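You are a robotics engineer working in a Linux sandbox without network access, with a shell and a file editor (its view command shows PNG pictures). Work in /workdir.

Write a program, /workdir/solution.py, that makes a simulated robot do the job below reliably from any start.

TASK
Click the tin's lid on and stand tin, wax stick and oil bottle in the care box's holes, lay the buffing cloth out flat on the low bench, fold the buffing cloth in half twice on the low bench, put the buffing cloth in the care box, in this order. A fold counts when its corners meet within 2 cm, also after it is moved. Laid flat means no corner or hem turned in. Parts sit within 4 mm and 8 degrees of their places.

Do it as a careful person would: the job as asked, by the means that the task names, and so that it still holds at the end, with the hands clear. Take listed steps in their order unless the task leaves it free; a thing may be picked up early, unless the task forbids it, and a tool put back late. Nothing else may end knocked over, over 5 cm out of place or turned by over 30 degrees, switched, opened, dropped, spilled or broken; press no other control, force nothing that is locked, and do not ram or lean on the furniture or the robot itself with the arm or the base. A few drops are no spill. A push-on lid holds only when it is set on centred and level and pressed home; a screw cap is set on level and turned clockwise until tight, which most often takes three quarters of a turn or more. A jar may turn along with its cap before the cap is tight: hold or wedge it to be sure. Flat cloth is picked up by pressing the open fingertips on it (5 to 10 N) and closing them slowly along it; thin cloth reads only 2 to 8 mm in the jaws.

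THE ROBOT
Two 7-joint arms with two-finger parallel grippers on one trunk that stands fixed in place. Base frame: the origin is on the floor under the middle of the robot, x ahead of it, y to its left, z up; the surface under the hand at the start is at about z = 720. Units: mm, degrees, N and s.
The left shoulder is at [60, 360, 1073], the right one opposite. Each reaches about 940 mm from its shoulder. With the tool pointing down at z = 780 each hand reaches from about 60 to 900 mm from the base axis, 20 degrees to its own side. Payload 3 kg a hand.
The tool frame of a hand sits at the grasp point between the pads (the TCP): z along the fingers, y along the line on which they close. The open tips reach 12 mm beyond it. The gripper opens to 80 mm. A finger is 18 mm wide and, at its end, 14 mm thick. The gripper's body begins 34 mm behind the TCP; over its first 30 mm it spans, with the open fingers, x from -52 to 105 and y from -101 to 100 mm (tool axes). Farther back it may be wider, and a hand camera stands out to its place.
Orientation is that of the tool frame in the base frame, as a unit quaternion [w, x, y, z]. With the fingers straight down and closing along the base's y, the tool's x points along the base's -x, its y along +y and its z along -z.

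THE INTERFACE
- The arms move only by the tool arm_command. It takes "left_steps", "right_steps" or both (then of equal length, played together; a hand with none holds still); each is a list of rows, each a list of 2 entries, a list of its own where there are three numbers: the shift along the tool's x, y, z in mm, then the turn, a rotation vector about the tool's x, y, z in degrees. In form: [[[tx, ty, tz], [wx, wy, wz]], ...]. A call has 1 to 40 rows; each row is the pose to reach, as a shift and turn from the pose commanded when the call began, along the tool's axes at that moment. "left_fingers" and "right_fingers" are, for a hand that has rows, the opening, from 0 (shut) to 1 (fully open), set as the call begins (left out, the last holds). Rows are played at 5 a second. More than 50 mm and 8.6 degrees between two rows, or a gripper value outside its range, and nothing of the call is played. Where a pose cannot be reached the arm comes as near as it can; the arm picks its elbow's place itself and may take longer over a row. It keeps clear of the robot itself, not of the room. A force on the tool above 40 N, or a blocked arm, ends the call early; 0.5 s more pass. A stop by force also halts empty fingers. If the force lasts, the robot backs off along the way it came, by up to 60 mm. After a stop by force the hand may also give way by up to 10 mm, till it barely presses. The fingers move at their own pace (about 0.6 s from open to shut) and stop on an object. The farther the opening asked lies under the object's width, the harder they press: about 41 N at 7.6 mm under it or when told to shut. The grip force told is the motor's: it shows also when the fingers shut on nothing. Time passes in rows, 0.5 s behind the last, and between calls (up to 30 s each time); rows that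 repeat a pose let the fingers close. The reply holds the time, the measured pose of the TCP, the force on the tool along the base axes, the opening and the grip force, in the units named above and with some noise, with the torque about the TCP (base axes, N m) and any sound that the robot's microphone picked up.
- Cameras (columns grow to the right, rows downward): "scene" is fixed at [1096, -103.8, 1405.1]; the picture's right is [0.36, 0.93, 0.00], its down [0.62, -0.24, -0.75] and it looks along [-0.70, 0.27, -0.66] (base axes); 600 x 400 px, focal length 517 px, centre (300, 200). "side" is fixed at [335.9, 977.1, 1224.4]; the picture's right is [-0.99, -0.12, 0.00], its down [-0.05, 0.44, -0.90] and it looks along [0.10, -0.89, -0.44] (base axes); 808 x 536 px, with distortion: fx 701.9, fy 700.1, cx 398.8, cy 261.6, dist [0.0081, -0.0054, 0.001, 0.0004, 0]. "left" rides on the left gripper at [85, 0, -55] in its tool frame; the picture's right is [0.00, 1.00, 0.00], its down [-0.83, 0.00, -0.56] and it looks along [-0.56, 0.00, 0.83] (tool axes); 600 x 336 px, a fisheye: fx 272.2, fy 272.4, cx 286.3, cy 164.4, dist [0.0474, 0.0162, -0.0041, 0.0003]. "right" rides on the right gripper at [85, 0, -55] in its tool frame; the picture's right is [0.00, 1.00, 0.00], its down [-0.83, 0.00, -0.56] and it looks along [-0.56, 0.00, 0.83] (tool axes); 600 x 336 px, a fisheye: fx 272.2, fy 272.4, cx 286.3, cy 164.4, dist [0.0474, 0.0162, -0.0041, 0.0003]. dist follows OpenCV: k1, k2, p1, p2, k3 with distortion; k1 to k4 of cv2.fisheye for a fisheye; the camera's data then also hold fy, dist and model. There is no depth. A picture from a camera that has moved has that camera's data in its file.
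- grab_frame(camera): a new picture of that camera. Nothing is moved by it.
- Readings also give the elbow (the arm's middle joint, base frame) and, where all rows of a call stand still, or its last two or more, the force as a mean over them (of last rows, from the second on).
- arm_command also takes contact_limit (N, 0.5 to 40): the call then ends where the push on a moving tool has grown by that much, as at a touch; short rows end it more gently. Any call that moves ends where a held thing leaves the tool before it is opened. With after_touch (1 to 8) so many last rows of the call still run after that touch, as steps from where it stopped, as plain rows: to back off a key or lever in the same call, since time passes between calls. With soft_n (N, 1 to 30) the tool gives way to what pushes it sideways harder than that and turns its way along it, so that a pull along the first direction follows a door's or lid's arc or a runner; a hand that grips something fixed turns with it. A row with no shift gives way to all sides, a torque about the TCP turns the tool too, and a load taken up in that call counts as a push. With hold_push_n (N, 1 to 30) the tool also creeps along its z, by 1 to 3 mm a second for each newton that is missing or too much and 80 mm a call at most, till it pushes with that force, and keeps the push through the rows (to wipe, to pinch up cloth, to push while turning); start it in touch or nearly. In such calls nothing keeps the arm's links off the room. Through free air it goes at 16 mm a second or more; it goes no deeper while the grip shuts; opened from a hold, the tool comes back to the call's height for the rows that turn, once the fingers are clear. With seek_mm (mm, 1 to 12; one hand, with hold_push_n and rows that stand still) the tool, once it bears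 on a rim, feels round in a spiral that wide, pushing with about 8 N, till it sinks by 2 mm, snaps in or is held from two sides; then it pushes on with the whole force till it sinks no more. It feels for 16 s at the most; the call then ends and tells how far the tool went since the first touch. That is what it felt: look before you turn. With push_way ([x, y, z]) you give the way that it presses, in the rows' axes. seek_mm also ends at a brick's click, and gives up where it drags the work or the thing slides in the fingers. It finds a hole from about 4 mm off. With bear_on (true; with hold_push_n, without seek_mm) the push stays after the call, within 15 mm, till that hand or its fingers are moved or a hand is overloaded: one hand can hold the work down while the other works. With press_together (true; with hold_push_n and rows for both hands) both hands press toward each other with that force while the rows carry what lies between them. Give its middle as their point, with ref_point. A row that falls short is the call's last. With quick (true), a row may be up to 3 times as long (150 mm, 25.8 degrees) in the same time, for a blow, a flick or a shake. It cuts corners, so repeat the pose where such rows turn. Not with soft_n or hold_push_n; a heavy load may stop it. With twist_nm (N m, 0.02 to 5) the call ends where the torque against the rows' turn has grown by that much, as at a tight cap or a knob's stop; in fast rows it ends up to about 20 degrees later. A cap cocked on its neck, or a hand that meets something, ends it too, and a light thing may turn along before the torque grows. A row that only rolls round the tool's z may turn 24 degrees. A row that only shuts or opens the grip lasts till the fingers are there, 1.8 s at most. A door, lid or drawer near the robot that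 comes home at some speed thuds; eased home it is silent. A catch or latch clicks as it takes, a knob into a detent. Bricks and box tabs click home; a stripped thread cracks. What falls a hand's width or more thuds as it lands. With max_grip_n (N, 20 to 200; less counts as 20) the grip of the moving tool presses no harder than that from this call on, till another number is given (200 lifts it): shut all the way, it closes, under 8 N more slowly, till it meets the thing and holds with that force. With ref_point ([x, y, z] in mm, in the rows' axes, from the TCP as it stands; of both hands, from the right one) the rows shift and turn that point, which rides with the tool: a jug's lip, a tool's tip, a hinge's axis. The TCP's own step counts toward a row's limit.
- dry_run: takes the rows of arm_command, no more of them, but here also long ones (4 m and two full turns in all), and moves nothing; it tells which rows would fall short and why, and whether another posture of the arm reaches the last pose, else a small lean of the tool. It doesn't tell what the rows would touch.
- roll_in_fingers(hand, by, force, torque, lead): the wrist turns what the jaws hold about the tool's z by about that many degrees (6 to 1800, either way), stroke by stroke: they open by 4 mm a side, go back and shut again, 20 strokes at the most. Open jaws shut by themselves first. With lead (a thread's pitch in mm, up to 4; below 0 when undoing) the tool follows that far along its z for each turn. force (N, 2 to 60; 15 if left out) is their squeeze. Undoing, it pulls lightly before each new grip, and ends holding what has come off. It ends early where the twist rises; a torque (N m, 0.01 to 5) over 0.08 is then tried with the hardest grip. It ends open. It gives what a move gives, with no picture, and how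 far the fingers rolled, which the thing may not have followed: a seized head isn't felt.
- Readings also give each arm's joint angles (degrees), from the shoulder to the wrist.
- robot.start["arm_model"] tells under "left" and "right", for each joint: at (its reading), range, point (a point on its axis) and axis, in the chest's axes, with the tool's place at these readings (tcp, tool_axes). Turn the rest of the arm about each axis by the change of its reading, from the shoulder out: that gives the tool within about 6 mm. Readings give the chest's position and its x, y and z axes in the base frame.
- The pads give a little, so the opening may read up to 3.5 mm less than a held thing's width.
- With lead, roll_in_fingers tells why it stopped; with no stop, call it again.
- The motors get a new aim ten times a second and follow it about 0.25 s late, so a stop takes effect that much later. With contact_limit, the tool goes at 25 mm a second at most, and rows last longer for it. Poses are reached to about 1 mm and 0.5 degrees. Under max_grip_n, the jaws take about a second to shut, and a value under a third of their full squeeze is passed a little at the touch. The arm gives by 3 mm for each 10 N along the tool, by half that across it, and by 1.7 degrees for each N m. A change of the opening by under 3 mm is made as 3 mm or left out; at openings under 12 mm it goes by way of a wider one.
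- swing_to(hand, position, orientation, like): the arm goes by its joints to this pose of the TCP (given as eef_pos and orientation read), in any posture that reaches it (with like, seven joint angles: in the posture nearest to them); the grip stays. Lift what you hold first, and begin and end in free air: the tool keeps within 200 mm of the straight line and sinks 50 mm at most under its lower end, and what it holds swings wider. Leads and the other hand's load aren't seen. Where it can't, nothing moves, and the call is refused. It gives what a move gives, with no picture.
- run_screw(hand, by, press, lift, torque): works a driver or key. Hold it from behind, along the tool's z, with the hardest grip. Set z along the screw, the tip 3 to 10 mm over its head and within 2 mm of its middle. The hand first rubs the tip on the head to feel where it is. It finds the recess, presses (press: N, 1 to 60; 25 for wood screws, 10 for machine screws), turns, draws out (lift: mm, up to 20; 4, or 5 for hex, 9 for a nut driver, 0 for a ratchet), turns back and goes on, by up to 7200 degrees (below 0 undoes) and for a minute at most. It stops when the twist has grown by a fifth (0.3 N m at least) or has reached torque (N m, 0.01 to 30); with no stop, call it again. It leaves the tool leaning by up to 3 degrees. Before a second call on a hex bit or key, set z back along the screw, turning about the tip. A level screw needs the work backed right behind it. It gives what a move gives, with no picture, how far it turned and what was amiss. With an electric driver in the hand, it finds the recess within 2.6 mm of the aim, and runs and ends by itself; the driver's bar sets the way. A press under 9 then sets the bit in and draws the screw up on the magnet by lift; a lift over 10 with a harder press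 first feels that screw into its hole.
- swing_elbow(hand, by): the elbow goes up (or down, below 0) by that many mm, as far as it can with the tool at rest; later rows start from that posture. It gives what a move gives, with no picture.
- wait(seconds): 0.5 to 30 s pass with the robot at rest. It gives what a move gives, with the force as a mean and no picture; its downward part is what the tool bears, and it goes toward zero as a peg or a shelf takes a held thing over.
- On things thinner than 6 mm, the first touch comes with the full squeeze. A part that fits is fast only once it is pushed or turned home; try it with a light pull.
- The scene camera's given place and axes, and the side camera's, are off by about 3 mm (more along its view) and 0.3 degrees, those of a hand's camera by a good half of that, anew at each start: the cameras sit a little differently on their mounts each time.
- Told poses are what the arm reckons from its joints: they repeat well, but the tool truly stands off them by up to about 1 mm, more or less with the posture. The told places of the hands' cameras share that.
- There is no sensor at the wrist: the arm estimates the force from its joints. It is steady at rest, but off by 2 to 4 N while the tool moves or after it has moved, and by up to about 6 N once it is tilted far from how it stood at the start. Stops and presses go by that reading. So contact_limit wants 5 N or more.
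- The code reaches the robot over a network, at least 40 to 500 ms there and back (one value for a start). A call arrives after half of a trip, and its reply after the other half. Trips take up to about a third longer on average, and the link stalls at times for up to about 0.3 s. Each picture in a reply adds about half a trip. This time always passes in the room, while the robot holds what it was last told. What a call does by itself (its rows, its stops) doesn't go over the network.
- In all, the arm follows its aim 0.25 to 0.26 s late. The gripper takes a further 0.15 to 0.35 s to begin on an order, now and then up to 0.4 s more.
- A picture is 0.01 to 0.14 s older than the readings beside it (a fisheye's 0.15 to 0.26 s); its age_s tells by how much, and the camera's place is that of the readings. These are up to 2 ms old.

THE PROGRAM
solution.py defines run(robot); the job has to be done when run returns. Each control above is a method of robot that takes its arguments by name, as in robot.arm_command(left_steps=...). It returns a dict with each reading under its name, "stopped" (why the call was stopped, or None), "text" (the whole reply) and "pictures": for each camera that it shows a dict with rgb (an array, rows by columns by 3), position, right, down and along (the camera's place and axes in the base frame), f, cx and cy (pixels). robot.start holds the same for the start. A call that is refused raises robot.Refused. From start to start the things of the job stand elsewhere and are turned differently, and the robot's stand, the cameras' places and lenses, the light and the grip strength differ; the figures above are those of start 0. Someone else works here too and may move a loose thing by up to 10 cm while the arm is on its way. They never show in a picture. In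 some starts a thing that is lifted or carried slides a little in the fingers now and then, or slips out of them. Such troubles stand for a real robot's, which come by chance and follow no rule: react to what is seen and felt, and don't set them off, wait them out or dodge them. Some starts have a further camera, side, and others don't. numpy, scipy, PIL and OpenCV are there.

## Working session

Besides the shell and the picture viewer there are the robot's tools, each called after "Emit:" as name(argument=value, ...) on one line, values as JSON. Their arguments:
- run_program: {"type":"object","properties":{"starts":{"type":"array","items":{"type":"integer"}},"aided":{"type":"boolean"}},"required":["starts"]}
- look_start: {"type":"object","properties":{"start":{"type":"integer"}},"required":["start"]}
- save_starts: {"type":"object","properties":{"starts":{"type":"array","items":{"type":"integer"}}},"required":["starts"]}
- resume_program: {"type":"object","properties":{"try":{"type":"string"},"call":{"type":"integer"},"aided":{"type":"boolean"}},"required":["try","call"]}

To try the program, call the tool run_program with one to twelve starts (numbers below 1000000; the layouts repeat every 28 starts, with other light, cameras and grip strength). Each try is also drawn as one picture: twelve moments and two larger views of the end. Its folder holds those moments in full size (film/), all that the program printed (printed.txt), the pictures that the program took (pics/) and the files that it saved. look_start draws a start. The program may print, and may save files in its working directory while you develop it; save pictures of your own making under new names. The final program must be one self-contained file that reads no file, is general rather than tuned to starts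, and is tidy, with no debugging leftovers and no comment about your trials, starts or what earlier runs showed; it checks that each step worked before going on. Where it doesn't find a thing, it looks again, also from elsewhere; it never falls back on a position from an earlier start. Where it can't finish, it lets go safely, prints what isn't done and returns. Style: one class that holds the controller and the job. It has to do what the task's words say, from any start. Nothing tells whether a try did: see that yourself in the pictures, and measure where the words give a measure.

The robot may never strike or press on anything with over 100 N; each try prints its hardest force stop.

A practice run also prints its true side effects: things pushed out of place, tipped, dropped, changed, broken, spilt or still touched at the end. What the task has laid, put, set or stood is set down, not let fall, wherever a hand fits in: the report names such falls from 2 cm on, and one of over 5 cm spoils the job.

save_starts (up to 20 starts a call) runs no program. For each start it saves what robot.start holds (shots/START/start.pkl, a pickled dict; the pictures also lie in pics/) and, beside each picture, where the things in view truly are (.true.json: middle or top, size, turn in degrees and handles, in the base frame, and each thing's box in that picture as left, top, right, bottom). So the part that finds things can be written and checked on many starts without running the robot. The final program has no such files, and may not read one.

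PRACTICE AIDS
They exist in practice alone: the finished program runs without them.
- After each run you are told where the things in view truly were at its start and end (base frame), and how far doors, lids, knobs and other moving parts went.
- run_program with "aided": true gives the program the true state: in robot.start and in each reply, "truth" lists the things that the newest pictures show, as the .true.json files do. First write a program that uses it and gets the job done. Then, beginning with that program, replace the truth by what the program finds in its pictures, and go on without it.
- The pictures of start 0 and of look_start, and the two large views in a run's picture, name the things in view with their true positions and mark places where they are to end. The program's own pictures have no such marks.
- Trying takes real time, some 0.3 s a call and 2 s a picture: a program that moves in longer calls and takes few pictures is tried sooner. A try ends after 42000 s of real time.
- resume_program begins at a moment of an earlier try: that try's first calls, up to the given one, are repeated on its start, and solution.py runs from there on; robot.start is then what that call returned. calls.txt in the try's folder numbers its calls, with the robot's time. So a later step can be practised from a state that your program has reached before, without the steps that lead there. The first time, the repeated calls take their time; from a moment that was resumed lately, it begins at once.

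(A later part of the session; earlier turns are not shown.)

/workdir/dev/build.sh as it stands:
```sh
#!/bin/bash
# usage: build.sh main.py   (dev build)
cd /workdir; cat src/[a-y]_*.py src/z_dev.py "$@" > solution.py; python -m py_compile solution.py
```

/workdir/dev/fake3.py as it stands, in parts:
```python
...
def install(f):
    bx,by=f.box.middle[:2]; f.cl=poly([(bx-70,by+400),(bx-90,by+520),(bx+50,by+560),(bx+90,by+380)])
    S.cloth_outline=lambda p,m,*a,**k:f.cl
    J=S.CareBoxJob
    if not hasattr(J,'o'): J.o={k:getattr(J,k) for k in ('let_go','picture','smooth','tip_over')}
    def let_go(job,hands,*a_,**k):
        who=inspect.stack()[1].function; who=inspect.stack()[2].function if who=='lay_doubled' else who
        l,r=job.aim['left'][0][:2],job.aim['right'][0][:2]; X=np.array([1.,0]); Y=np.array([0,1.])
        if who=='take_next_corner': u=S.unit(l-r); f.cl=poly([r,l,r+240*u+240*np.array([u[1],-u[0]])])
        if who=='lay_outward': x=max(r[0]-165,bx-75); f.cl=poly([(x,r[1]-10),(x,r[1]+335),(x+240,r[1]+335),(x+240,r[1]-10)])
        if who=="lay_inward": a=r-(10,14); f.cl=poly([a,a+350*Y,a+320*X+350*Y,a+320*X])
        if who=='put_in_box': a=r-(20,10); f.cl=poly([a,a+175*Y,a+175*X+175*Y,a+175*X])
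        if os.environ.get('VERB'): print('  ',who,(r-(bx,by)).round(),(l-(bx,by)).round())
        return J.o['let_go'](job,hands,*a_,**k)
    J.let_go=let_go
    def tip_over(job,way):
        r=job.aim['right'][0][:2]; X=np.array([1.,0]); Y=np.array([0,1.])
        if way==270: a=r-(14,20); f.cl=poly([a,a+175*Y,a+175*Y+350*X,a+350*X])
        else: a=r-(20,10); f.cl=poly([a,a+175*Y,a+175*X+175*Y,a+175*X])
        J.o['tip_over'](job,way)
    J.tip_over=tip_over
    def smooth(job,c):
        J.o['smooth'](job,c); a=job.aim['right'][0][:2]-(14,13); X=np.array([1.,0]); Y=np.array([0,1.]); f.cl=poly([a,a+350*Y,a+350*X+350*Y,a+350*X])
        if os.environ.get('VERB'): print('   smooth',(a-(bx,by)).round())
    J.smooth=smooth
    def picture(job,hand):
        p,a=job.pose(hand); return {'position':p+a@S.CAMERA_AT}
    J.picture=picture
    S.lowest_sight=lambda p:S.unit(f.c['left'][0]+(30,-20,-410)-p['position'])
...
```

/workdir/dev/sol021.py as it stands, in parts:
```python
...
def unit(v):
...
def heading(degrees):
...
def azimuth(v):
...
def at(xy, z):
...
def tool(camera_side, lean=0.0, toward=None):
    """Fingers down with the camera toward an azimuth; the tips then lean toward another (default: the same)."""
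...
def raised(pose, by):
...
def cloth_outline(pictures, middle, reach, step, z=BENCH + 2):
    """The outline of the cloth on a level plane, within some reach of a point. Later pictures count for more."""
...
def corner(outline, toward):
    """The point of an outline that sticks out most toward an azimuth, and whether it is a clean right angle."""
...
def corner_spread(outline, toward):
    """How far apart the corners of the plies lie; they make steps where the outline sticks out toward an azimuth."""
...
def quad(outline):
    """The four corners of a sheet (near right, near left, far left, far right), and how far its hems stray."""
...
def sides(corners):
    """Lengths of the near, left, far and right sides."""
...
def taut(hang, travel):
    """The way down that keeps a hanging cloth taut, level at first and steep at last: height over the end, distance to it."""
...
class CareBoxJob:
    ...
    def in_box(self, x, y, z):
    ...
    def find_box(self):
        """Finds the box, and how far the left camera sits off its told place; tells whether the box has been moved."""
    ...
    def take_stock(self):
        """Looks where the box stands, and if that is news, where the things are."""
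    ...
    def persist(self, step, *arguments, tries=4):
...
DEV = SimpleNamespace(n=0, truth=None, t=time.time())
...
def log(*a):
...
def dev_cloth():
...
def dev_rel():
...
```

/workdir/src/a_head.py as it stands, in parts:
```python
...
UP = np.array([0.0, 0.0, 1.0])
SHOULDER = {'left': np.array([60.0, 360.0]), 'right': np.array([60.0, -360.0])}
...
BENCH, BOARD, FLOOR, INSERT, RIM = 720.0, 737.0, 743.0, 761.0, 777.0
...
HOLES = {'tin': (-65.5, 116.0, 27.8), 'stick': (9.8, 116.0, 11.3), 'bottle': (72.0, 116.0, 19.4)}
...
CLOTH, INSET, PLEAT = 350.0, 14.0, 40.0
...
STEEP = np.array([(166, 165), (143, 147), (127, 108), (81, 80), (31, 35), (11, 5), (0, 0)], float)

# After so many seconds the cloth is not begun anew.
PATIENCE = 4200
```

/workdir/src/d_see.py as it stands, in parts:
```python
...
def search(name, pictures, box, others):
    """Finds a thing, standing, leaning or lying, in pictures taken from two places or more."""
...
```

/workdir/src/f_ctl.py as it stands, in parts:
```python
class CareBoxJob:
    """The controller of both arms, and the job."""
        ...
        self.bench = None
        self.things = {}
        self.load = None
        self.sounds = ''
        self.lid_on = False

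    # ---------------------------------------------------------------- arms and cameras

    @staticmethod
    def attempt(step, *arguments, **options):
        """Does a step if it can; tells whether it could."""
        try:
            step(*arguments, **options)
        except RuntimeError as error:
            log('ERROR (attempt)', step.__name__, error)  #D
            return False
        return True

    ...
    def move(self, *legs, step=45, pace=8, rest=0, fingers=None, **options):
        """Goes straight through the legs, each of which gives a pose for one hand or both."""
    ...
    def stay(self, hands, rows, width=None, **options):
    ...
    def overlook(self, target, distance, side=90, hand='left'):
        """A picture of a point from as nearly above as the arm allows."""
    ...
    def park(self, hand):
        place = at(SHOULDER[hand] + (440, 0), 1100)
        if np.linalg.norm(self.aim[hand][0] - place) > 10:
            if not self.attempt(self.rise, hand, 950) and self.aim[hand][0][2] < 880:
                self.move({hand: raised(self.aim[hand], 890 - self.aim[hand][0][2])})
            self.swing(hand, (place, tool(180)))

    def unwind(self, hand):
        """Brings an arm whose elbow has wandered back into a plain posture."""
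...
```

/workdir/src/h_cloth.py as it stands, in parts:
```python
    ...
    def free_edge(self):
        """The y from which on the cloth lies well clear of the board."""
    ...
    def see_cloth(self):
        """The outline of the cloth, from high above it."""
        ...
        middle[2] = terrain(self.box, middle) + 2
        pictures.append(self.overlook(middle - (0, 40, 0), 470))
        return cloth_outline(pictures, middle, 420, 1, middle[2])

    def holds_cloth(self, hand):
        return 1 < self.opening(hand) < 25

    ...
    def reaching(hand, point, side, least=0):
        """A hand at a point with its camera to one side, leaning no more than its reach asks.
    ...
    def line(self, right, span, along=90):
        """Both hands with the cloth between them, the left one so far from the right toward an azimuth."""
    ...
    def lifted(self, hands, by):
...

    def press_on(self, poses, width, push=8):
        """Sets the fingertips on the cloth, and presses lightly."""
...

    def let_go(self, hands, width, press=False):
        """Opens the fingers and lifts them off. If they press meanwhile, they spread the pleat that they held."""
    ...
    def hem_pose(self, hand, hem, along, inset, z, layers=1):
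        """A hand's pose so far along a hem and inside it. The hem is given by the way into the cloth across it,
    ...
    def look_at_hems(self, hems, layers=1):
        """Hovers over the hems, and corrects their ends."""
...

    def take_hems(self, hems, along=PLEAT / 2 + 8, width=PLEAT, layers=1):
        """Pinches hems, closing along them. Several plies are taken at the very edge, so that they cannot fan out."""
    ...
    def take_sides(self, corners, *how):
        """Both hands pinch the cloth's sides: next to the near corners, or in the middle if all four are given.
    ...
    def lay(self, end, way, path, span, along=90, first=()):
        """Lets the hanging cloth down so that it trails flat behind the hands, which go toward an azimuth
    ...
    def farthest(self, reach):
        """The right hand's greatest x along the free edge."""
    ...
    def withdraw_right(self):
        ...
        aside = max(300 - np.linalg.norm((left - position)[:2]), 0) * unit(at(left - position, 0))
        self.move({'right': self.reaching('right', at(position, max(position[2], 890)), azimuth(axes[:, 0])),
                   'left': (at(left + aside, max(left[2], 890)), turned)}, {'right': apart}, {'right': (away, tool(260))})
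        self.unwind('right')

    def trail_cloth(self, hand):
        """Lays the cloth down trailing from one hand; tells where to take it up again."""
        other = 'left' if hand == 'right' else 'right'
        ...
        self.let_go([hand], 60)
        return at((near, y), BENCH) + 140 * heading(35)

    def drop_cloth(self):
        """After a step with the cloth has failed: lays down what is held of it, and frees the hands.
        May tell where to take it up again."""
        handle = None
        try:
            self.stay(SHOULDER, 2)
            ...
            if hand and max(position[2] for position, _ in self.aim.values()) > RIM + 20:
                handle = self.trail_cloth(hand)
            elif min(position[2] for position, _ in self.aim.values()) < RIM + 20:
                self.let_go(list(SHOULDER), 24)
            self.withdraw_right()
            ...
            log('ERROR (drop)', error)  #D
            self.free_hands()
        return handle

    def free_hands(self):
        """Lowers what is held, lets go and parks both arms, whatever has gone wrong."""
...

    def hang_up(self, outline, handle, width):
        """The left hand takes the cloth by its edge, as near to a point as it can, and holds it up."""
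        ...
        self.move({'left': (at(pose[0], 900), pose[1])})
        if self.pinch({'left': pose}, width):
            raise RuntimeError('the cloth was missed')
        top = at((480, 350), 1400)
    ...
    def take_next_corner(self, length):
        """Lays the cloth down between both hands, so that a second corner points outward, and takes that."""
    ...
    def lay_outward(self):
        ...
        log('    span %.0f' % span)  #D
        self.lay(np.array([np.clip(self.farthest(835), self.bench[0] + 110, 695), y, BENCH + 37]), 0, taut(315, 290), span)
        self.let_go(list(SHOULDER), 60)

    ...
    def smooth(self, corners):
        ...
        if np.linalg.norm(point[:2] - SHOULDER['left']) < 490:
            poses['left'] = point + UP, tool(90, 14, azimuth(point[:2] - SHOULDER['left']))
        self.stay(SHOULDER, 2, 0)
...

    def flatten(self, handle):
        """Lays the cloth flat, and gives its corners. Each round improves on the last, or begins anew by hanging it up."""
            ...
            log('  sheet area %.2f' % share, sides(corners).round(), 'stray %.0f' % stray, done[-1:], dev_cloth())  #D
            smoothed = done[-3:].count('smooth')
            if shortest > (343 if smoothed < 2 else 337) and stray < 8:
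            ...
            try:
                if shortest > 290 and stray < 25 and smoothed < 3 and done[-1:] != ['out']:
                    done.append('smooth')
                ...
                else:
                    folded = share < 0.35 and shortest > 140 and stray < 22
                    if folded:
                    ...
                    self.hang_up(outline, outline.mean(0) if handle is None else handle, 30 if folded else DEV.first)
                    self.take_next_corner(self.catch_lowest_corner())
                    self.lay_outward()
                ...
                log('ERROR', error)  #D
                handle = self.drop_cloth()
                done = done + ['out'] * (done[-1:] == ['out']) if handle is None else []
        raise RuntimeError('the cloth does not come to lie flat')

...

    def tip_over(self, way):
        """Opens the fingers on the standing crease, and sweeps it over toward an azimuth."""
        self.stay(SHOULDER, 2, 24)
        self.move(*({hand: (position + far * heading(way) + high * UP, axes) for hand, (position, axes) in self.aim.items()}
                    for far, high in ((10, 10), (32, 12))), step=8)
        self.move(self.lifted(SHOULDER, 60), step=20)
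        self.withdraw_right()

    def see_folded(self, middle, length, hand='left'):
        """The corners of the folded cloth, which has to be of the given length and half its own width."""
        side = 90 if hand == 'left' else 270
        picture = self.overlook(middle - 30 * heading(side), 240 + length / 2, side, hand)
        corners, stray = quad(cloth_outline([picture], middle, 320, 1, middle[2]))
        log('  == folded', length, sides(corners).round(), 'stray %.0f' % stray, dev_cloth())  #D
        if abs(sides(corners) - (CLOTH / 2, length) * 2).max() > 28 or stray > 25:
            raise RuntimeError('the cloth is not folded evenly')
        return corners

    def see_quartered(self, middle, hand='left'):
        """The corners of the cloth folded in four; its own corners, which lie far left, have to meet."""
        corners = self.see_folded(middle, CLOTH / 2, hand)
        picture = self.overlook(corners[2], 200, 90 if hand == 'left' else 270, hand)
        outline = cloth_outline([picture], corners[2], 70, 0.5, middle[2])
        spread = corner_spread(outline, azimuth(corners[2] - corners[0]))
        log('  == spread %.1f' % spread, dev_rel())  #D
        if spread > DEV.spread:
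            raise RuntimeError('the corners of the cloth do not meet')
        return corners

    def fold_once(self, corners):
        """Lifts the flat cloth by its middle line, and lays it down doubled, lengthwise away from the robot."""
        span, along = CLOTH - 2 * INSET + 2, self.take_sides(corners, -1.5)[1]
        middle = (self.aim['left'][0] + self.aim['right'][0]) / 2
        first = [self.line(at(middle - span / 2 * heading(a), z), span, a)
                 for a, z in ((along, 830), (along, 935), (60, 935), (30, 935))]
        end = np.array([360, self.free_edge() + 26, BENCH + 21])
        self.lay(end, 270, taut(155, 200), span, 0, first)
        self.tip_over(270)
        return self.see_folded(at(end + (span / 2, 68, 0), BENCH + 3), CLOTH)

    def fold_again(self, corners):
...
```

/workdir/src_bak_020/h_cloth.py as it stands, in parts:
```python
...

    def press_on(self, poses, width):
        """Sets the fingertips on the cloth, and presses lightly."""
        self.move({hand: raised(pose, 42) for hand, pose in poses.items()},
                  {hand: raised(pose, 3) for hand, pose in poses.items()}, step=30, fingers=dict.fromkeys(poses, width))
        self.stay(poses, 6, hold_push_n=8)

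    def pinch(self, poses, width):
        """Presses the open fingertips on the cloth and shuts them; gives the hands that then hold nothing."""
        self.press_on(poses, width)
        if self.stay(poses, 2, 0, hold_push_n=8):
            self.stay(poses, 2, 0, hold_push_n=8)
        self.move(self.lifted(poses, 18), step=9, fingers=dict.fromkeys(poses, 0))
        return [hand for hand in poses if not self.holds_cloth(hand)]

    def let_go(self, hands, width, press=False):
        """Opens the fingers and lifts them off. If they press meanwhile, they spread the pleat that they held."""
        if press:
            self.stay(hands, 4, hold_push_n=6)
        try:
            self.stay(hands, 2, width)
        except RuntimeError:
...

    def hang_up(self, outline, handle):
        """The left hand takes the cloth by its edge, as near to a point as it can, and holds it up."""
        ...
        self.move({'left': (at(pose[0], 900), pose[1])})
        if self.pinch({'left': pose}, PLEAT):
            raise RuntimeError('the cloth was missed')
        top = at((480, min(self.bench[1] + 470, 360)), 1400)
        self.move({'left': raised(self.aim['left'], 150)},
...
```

View /workdir/dev/m.png

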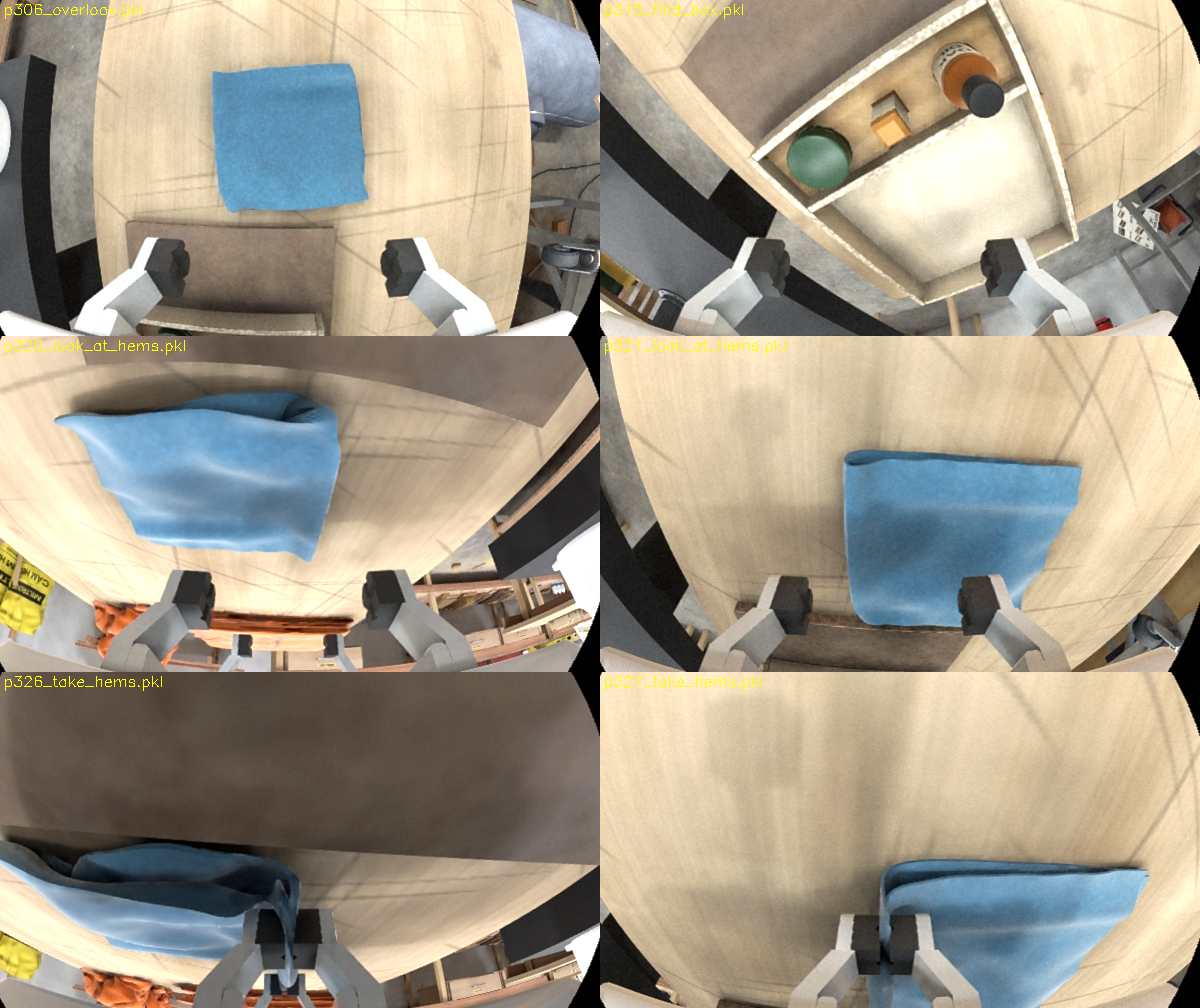

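```bash
cd /workdir; python - <<'E'
p='src/h_cloth.py'; s=open(p).read()
def rep(a,b,n=1):
    global s
    assert s.count(a)>=1,a
    assert n!=1 or s.count(a)==1,(a,s.count(a))
    s=s.replace(a,b)
def between(a,b): return s[s.index(a):s.index(b)]
rep("middle - (0, 40, 0), 470","middle - (0, 85, 0), 470")
rep(between("    def press_on(self","    def let_go(self"),'''    def press_on(self, poses, width):
        """Sets the fingertips on the cloth, and presses lightly."""
        self.move({hand: raised(pose, 42) for hand, pose in poses.items()},
                  {hand: raised(pose, 2) for hand, pose in poses.items()}, step=30, fingers=dict.fromkeys(poses, width))
        self.stay(poses, 6, hold_push_n=8)

    def pinch(self, poses, width, drift=None):
        """Presses the open fingertips on the cloth and shuts them. With a drift given they shut step by step,
        while the hands go so far for each millimetre that a finger does."""
        self.press_on(poses, width)
        for opening in () if drift is None else (*np.arange(width - 7, 11.0, -7), 0):
            self.move({hand: (at(point + drift * (width - opening) / 2, self.aim[hand][0][2]), axes)
                       for hand, (point, axes) in poses.items()},
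                      rest=1, fingers=dict.fromkeys(poses, float(opening)), hold_push_n=8)
        if self.stay(poses, 2, 0, hold_push_n=8):
            self.stay(poses, 2, 0, hold_push_n=8)
        self.move(self.lifted(poses, 18), step=9, fingers=dict.fromkeys(poses, 0))
        log('    pinched', width, [self.opening(hand) for hand in poses])  #D

''')
rep(between("    def take_hems(self","    @staticmethod\n    def side_hems"),'''    def take_hems(self, hems, along=PLEAT / 2 + 8, width=PLEAT, layers=1, drift=None):
        """Pinches hems, closing along them. Several plies are taken at the very edge, so that they cannot fan out;
        the jaws' opening tells whether more than one of the open plies on the left has been caught."""
        insets = dict.fromkeys(hems, INSET) if layers == 1 else {'left': 17, 'right': 9}
        for deeper in (0, 4, 8):
            self.look_at_hems(hems, layers)
            self.pinch({hand: self.hem_pose(hand, hem, along, insets[hand] + deeper, BENCH + 12 + 2 * layers, layers)
                        for hand, hem in hems.items()}, width, drift)
            for hand in hems if layers > 1 else ():  #D
                self.picture(hand)  #D
                log('    grip', dev_rel())  #D
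            hems = {hand: hem for hand, hem in hems.items()
                    if not self.holds_cloth(hand, 3.2 if layers == 2 and hand == 'left' else 1)}
            if not hems:
                return
            self.let_go(hems, width)
        raise RuntimeError('the cloth cannot be pinched')

''')
rep('''    def holds_cloth(self, hand):
        return 1 < self.opening(hand) < 25''','''    def holds_cloth(self, hand, least=1):
        return least < self.opening(hand) < 25''')
rep('''        self.move({'right': self.reaching('right', at(position, max(position[2], 890)), azimuth(axes[:, 0])),
                   'left': (at(left + aside, max(left[2], 890)), turned)}, {'right': apart}, {'right': (away, tool(260))})
''','''        lifted = {'right': self.reaching('right', at(position, max(position[2], 890)), azimuth(axes[:, 0])),
                  'left': self.reaching('left', at(left + aside, max(left[2], 890)), azimuth(turned[:, 0]))}
        self.move(lifted, {'right': apart}, {'right': (away, tool(260))})
''')
rep('''"""Lays the cloth down trailing from one hand; tells where to take it up again."""''','''"""Lays the cloth down trailing from one hand, so that its lowest corner comes to lie far out."""''')
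rep('''        return at((near, y), BENCH) + 140 * heading(35)
''','')
rep('''        May tell where to take it up again."""
        handle = None
''','''        Tells whether it was laid down trailing."""
        trailed = False
''')
rep('''                handle = self.trail_cloth(hand)
''','''                self.trail_cloth(hand)
                trailed = True
''')
rep('''            self.free_hands()
        return handle''','''            self.free_hands()
        return trailed''')
rep("def hang_up(self, outline, handle, width):","def hang_up(self, outline, handle):")
rep('''        if self.pinch({'left': pose}, width):
''','''        self.pinch({'left': pose}, PLEAT)
        if not self.holds_cloth('left'):
''')
rep('''        self.lay(np.array([np.clip(self.farthest(835), self.bench[0] + 110, 695), y, BENCH + 37]), 0, taut(315, 290), span)
''','''        self.lay(np.array([np.clip(self.farthest(835), self.bench[0] + 110, 695), y, BENCH + 37]), 0, SWEEP, span)
''')
rep("tool(90, 14, azimuth(point[:2] - SHOULDER['left']))","tool(90, 10, azimuth(SHOULDER['left'] - point[:2]))")
rep("def flatten(self, handle):","def flatten(self, trailed):")
rep("smoothed < 3 and done[-1:] != ['out']","smoothed < 2 and done[-1:] != ['out']")
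rep("smoothed = done[-3:].count('smooth')","smoothed = done[-2:].count('smooth')")
rep(between("                    folded = share < 0.35","                    self.take_next_corner(self.catch"),'''                    if share < 0.35 and shortest > 140 and stray < 22:
                        handle = corners[2] + 110 * unit(corners[3] - corners[2])
                    elif trailed:
                        handle = corner(outline, 0).point - (100, 0, 0)
                    elif done:
                        handle = left.point - 140 * unit(near) if left.clean else right.point + 140 * unit(near)
                    else:
                        handle = outline.mean(0)
                    done, trailed = [], False
                    self.hang_up(outline, handle)
''')
rep('''                handle = self.drop_cloth()
                done = done + ['out'] * (done[-1:] == ['out']) if handle is None else []
''','''                trailed = self.drop_cloth()
                done = [] if trailed else done + ['out'] * (done[-1:] == ['out'])
''')
s=s[:s.index("    def tip_over(self")]+'''    def tip_over(self, way):
        """Opens the fingers on the standing crease, and sweeps it over toward an azimuth."""
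        self.stay(SHOULDER, 2, 24)
        self.move(*({hand: (position + far * heading(way) + high * UP, axes) for hand, (position, axes) in self.aim.items()}
                    for far, high in ((10, 10), (32, 12))), step=8)
        self.move(self.lifted(SHOULDER, 60), step=20)

    def press_crease(self, way, ground):
        """Lets go of the standing crease, strokes it over toward an azimuth and presses it flat, which evens the plies."""
        held = dict(self.aim)

        def poses(far, high):
            return {hand: (at(position + far * heading(way), ground + 12 + high), axes) for hand, (position, axes) in held.items()}
        self.stay(SHOULDER, 2, 22)
        self.move(poses(0, 48), step=15)
        self.move(poses(-26, 48), rest=1, fingers=dict.fromkeys(SHOULDER, 0))
        self.move(poses(-26, 22), poses(4, 18), poses(13, 8), step=9)
        self.stay(SHOULDER, 4, hold_push_n=5)
        self.move(poses(13, 80), step=20)

    def leave(self, way, how, ground=BENCH):  #D
        if how == 'sweep': self.tip_over(way)  #D
        elif how == 'flat': self.press_crease(way, ground)  #D
        else: self.let_go(list(SHOULDER), 22)  #D

    def see_folded(self, middle, length, hand='left'):
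        """The corners of the folded cloth, which has to be of the given length and half its own width."""
        side = 90 if hand == 'left' else 270
        picture = self.overlook(middle - 30 * heading(side), 240 + length / 2, side, hand)
        corners, stray = quad(cloth_outline([picture], middle, 320, 1, middle[2]))
        log('  == folded', length, sides(corners).round(), 'stray %.0f' % stray, dev_cloth() if length > 200 else dev_rel())  #D
        if abs(sides(corners) - (CLOTH / 2, length) * 2).max() > 28 or stray > 25:
            raise RuntimeError('the cloth is not folded evenly')
        return corners

    def see_quartered(self, middle, hand='left'):
        """The corners of the cloth folded in four; its own corners, which lie far left, have to meet."""
        corners = self.see_folded(middle, CLOTH / 2, hand)
        picture = self.overlook(corners[2], 200, 90 if hand == 'left' else 270, hand)
        outline = cloth_outline([picture], corners[2], 70, 0.5, middle[2])
        spread = corner_spread(outline, azimuth(corners[2] - corners[0]))
        log('  == spread %.1f' % spread)  #D
        if spread > DEV.spread:
            raise RuntimeError('the corners of the cloth do not meet')
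        return corners

    def fold_once(self, corners):
        """Lifts the flat cloth by its middle line, and lays it down doubled, lengthwise away from the robot."""
        span, along = CLOTH - 2 * INSET + 2, self.take_sides(corners, -1.5)[1]
        middle = (self.aim['left'][0] + self.aim['right'][0]) / 2
        first = [self.line(at(middle - span / 2 * heading(a), z), span, a)
                 for a, z in ((along, 830), (along, 935), (60, 935), (30, 935))]
        end = np.array([360, self.free_edge() + 26, BENCH + 21])
        self.lay(end, 270, taut(155, 200) if DEV.path1 == 'taut' else STEEP * (1, 1.1), span, 0, first)
        self.leave(270, DEV.leave1)
        self.withdraw_right()
        return self.see_folded(at(end + (span / 2, 68, 0), BENCH + 3), CLOTH)

    def lay_quartered(self, span, along):
        first = [self.line(at(self.aim['right'][0], z), span, along) for z in (830, 945)]
        end = np.array([np.clip(self.farthest(890) - 175, 440, 520), self.free_edge() + INSET, BENCH + 25])
        self.lay(end, 180, STEEP * (1, 1.06), span, first=first)
        self.leave(180, DEV.leave2)
        self.withdraw_right()
        return self.see_quartered(at(end + (68, span / 2, 0), BENCH + 4))

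    def fold_again(self, corners):
        """Lifts the halved cloth by its middle, and lays it down with the new crease toward the robot."""
        return self.lay_quartered(*self.take_sides(corners, 2, DEV.w2, 2, 0 * UP if DEV.slow else None))

    def take_spine(self, corners):
        drift = DEV.drift * unit(corners[2] - corners[1])
        return self.take_sides(corners[:2], DEV.w3 / 2 - 4, DEV.w3, 4, drift if DEV.drift else None)

    def put_in_box(self, corners):
        """Takes the folded cloth by its last crease, and lets it down flat into the box."""
        self.find_box()
        self.unwind('left')
        self.move({'left': self.reaching('left', at(corners[1], 950), 90), 'right': (at((430, self.bench[1] - 20), 1020), tool(260))})
        span, along = self.take_spine(corners)
        end, yaw = self.in_box(-69, -42 - span / 2, FLOOR + 25), azimuth(self.box.axes[:, 0])
        first = [self.line(at(self.aim['right'][0] + (x, 0, 0), z), span, along) for x, z in ((40, 830), (60, 1025))]
        first.append(self.line(at(end + STEEP[0, 1] * heading(yaw), 1025), span, yaw + 90))
        self.lay(end, yaw + 180, STEEP, span, yaw + 90, first)
        self.leave(yaw + 180, DEV.leave3, FLOOR)
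        self.move(self.lifted(SHOULDER, 70))
        self.move({'left': (at((500, self.bench[1] + 450), 1050), tool(110))})
        self.unwind('right')
        self.see_quartered(self.in_box(0, -39, FLOOR + 4), 'right')

    def pack_cloth(self):
        """Lays the cloth flat, folds it twice and puts it in; begins anew if one of these did not come out right."""
        trailed = False
        while True:
            try:
                corners = self.flatten(trailed)
                log('  == flat'); DEV.vary()  #D
                return self.put_in_box(DEV.practise(self.fold_again(self.fold_once(corners))))
            except RuntimeError as error:
                log('ERROR', error)  #D
                DEV.enough()  #D
                trailed = self.drop_cloth()
                if self.reading['clock'] > PATIENCE:
                    raise
'''
open(p,'w').write(s)

p='src/a_head.py'; s=open(p).read()
rep("# After so many","""# The way down for the open cloth, level at first so that its hem trails from the first touch.
SWEEP = [(291, 290), (250, 190), (200, 115), (150, 62), (100, 28), (50, 8), (0, 0)]

# After so many""")
open(p,'w').write(s)

p='src/f_ctl.py'; s=open(p).read()
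rep('''            if not self.attempt(self.rise, hand, 950) and self.aim[hand][0][2] < 880:
                self.move({hand: raised(self.aim[hand], 890 - self.aim[hand][0][2])})
''','''            if not self.attempt(self.rise, hand, 950) and self.aim[hand][0][2] < 880:
                self.attempt(self.move, {hand: raised(self.aim[hand], 890 - self.aim[hand][0][2])})
''')
open(p,'w').write(s)
E
cat > dev/c6.py <<'E'

def run(robot):
    import os, re, random
    m = re.search(r'start(\d+)', os.getcwd()); v = int(m.group(1)) if m else int(os.environ.get('V', 0))
    k = STARTS.index(v) if v in STARTS else v
    DEV.k = k - 5; DEV.spread = 36; DEV.j = k * 5
    def vary():
        DEV.k += 5; j = DEV.k
        DEV.w2 = (52, 58)[j % 2]; DEV.slow = j // 2 % 2; DEV.path1 = ('taut', 'steep')[(j // 4 + j) % 2]; DEV.leave1 = ('flat', 'sweep')[j % 3 == 2]
        DEV.leave2 = ('sweep', 'none', 'flat')[j % 3]
        log('  == variant', {k: x for k, x in vars(DEV).items() if k in ('w2', 'slow', 'path1', 'leave1', 'leave2')})
    def spine():
        DEV.j += 1; j = DEV.j
        DEV.w3, DEV.drift = ((36, 0), (30, 1), (28, 0), (40, 1))[j % 4]
        was = DEV.leave2
        DEV.leave2 = ('sweep', 'none', 'flat')[j % 3]; DEV.leave3 = ('flat', 'none')[j % 3 == 1]
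        log('  == spine after', was, 'w3', DEV.w3, 'drift', DEV.drift, 'leave', DEV.leave2, DEV.leave3)
    def practise(corners):
        for _ in range(int(os.environ.get('REPS', 3))):
            enough(); spine()
            corners = job.lay_quartered(*job.take_spine(corners))
        spine(); log('  == to box')
        return corners
    def enough():
        if time.time() - DEV.t > LIMIT: raise TimeoutError('time')
    DEV.enough, DEV.vary, DEV.practise = enough, vary, practise
    job = CareBoxJob(robot)
    try:
        job.take_stock()
        if not os.environ.get('NORIGID'):
            job.persist(job.close_tin)
            for name in HOLES: job.persist(job.stow, name)
    except Exception as e:
        log('FATAL', traceback.format_exc()[-500:])
        job.load = None; job.attempt(job.recover)
    DEV.cloth = 1
    try:
        for _ in range(int(os.environ.get('ROUNDS', 9))):
            job.pack_cloth(); log('  == boxed')
            job.park('right')
    except TimeoutError:
        log('FATAL time')
    except Exception as e:
        log('FATAL', traceback.format_exc()[-600:])
    job.free_hands()
STARTS = [196, 198, 200, 202, 204, 205, 207, 209, 213, 216, 218, 222]
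LIMIT = 8400
E
dev/build.sh dev/c6.py; python -c "print([s%28 for s in [196, 198, 200, 202, 204, 205, 207, 209, 213, 216, 218, 222]])"; sed -n 1,200p dev/fake2.py | cut -c1-220
```

```text
[0, 2, 4, 6, 8, 9, 11, 13, 17, 20, 22, 26]
import sys,pickle,json,glob,copy,os; sys.path[:0]=['/workdir','/workdir/dev']
import numpy as np
from kin import L,Rr,Rot
import solution as S
from types import SimpleNamespace as NS
AZ={2:95,7:90,12:90,19:178,22:180,24:90,4:92,23:205,3:-172,20:172}
class Fake:
    class Refused(Exception): pass
    def __init__(s,n):
        s.start=pickle.load(open(f'/workdir/shots/{n}/start.pkl','rb')); th={}
        for f in glob.glob(f'/workdir/shots/{n}/pics/*.true.json'):
            for t in json.load(open(f))['things']:
                if 'centre' in t: th[t['name']]=t
        s.th=th; s.start['truth']=list(th.values())
        s.obj={}
        for k in ('open tin','lid','stick','bottle'):
            t=th[S.TRUE[k]]; s.obj[k]=NS(middle=np.array(t['centre']),axes=S.turn(S.UP,AZ[n])@S.turn((0,1,0),t['tilt']) if t['tilt'] else S.turn(S.UP,t['yaw']),match=0.9,score=1)
        s.box=NS(middle=S.at(th['care box']['centre'],0),axes=np.eye(3))
        S.spot_box=lambda p:s.box; S.fit_box=lambda v,b:(s.box,np.zeros(2),.8)
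        S.search=lambda name,*a:copy.deepcopy(s.obj.get(name)); S.matcher=lambda name,*a,**k:name; S.climb=lambda name,*a,**k:copy.deepcopy(s.obj[name])
        S.dev_picture=lambda *a:None
        s.arm={'left':L,'right':Rr}; s.q={h:np.array(s.start[h+'_joint angles']) for h in s.arm}
        s.c={h:s.arm[h].fk(s.q[h])[:2] for h in s.arm}; s.t=0; s.op={h:80 for h in s.arm}; s.held={}
    def reply(s,stopped=None):
        r={k:v for k,v in s.start.items() if k!='arm_model'}; r['heard']='snap' if 'tin' in s.obj else None; r['clock']=round(s.t,1); r['pictures']={}; r['stopped']=stopped
        for h in s.arm:
            p,R,_,_=s.arm[h].fk(s.q[h]); x,y,z,w=Rot.from_matrix(R).as_quat()
            r[h+'_eef_pos']=p.tolist(); r[h+'_orientation']=[w,x,y,z]; r[h+'_joint angles']=s.q[h].tolist(); r[h+'_opening']=s.op[h]
        return r
    def arm_command(s,**k):
        stop=None; short={}
        for h in s.arm:
            if h+'_fingers' in k:
                w=80*k[h+'_fingers']
                if w==0:
                    s.op[h]=s.op[h] if h in s.held else 2
                    for n,o in s.obj.items():
                        if np.linalg.norm(o.middle-s.c[h][0])<35 and h not in s.held:
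                            s.held[h]=(n,(o.middle-s.c[h][0])@s.c[h][1],s.c[h][1].T@o.axes); s.op[h]=2*S.radius(n)-1
                else:
                    s.op[h]=w
                    if h in s.held:
                        o=s.obj[s.held.pop(h)[0]]
                        if S.tilt(o)<40: o.axes=S.turn(S.UP,S.azimuth(o.axes[:,0]))
            if h+'_steps' in k:
                p0,R0=s.c[h]; rows=k[h+'_steps']; assert len(rows)<=40; prev=(p0,R0)
                for t,w in rows:
                    p=p0+R0@np.array(t); R=R0@Rot.from_rotvec(w,degrees=True).as_matrix()
                    assert np.linalg.norm(p-prev[0])<=(150 if k.get("quick") else 50.01) and S.angle_between(R,prev[1])<=8.6,(np.linalg.norm(p-prev[0]),S.angle_between(R,prev[1]))
                    prev=(p,R); s.q[h],e,a=s.arm[h].ik(p,R,s.q[h],it=25); s.c[h]=s.arm[h].fk(s.q[h])[:2]
                    if e+3*a>4: print('short',h,round(e+3*a),p.round(),s.q[h].round()); short={h+' hand out of reach':1}; break
                    if h in s.held:
                        n,m,a=s.held[h]; o=s.obj[n]; o.middle=p+R@m; o.axes=R@a; X=S.outside(n,o)
                        if 'contact_limit' in k:
                            if n=='lid' and o.middle[2]<s.obj['open tin'].middle[2]+16:
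                                s.obj['tin']=s.obj.pop('open tin'); del s.obj['lid']; s.held[h]=('tin',m+(0,0,12),a); stop='touch'; break
                            if (X[:,2]-S.terrain(s.box,X)).min()<0.5: stop='touch'; break
        s.t+=len(rows)/5+0.7
        return dict(s.reply(stop),**short)
    def dry_run(s,**k):
        for h in s.arm:
            if h+'_steps' in k:
                p0,R0=s.c[h]; q=s.q[h]; assert len(k[h+'_steps'])<=40
                for i,(t,w) in enumerate(k[h+'_steps']):
                    p=p0+R0@np.array(t); R=R0@Rot.from_rotvec(w,degrees=True).as_matrix()
                    q,e,a=s.arm[h].ik(p,R,q,it=30)
                    if e+3*a>2: return {h+' hand would fall short':f'row {i} {e:.0f} {a:.0f} {q.round()}'}
        return {}
    def swing_to(s,hand,position,orientation,like):
        w,x,y,z=orientation; s.q[hand],e,a=s.arm[hand].ik(np.array(position),Rot.from_quat([x,y,z,w]).as_matrix(),like); assert e<1
        s.c[hand]=s.arm[hand].fk(s.q[hand])[:2]; s.t+=2.5; return s.reply()
    def swing_elbow(s,hand,by):
        q=s.q[hand].copy()
        for k in range(12):
            q2=q.copy(); q2[2]-=np.clip(q[2],-6,6); q2[0]+=np.clip(q[2],-6,6)*0.5; q2,e,a=s.arm[hand].ik(*s.c[hand],q2,it=25)
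            if e+3*a<1: q=q2
        s.q[hand]=q; s.t+=2; return s.reply()
    def grab_frame(s,camera):
        s.t+=0.3
        return {'pictures':{camera:dict(s.start['pictures'][camera])},'truth':s.start['truth']}
if __name__=='__main__':
    os.chdir('/workdir/dev/tmp')
    for n in map(int,sys.argv[1:]):
        open('log.txt','w').close(); f=Fake(n); S.run(f); os.rename('log.txt',f'log{n}.txt')
        print(n,'t %.0f'%f.t,{k:(o.middle-f.box.middle).round().astype(int).tolist() for k,o in f.obj.items()},'dry fails',open(f'log{n}.txt').read().count('FAIL'))
        os.system(f'grep -A6 ERROR log{n}.txt | cut -c1-200')
```

```bash
cd /workdir; sed -i "s/if h in s.held else 2$/if h in s.held else 4/" dev/fake2.py; python - <<'E'
p='dev/fake3.py'; s=open(p).read()
s=s.replace("('let_go','picture','smooth','tip_over')","('let_go','picture','smooth','leave')")
s=s.replace("def tip_over(job,way):","def leave(job,way,*rest):").replace("J.o['tip_over'](job,way)","J.o['leave'](job,way,*rest)").replace("J.tip_over=tip_over","J.leave=leave")
open(p,'w').write(s)
E
(for l in 0 2 9 13; do ROUNDS=2 REPS=1 V=$l python dev/fake3.py $l; done) > dev/tmp/o1.txt 2>&1 &
mkdir -p dev/tmp2; (for l in 4 17 22 20; do T=/workdir/dev/tmp2 ROUNDS=2 REPS=1 V=$l python dev/fake3.py $l; done) > dev/tmp/o2.txt 2>&1; wait; cut -c1-220 dev/tmp/o1.txt dev/tmp/o2.txt | head -70
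```

```text
0 [500. -80.   0.] t 720 {'stick': [10, 116, 774], 'bottle': [72, 116, 789], 'tin': [-65, 116, 760]} dry fails 0
2 [500.  20.   0.] t 778 {'stick': [10, 116, 774], 'bottle': [72, 116, 789], 'tin': [-66, 116, 760]} dry fails 0
9 [450.  20.   0.] t 754 {'stick': [10, 116, 774], 'bottle': [72, 116, 789], 'tin': [-66, 116, 760]} dry fails 0
13 [ 450. -130.    0.] t 748 {'stick': [10, 116, 774], 'bottle': [72, 116, 789], 'tin': [-65, 116, 760]} dry fails 0
4 [450. -80.   0.] t 788 {'stick': [10, 116, 774], 'bottle': [72, 116, 789], 'tin': [-65, 116, 760]} dry fails 0
17 [ 500. -180.    0.] t 750 {'stick': [10, 116, 774], 'bottle': [72, 116, 789], 'tin': [-65, 116, 760]} dry fails 0
22 [ 450. -180.    0.] t 780 {'stick': [10, 116, 774], 'bottle': [72, 116, 789], 'tin': [-65, 116, 760]} dry fails 1
20 [500. -30.   0.] t 842 {'stick': [10, 116, 774], 'bottle': [72, 116, 789], 'tin': [-65, 116, 760]} dry fails 0
```

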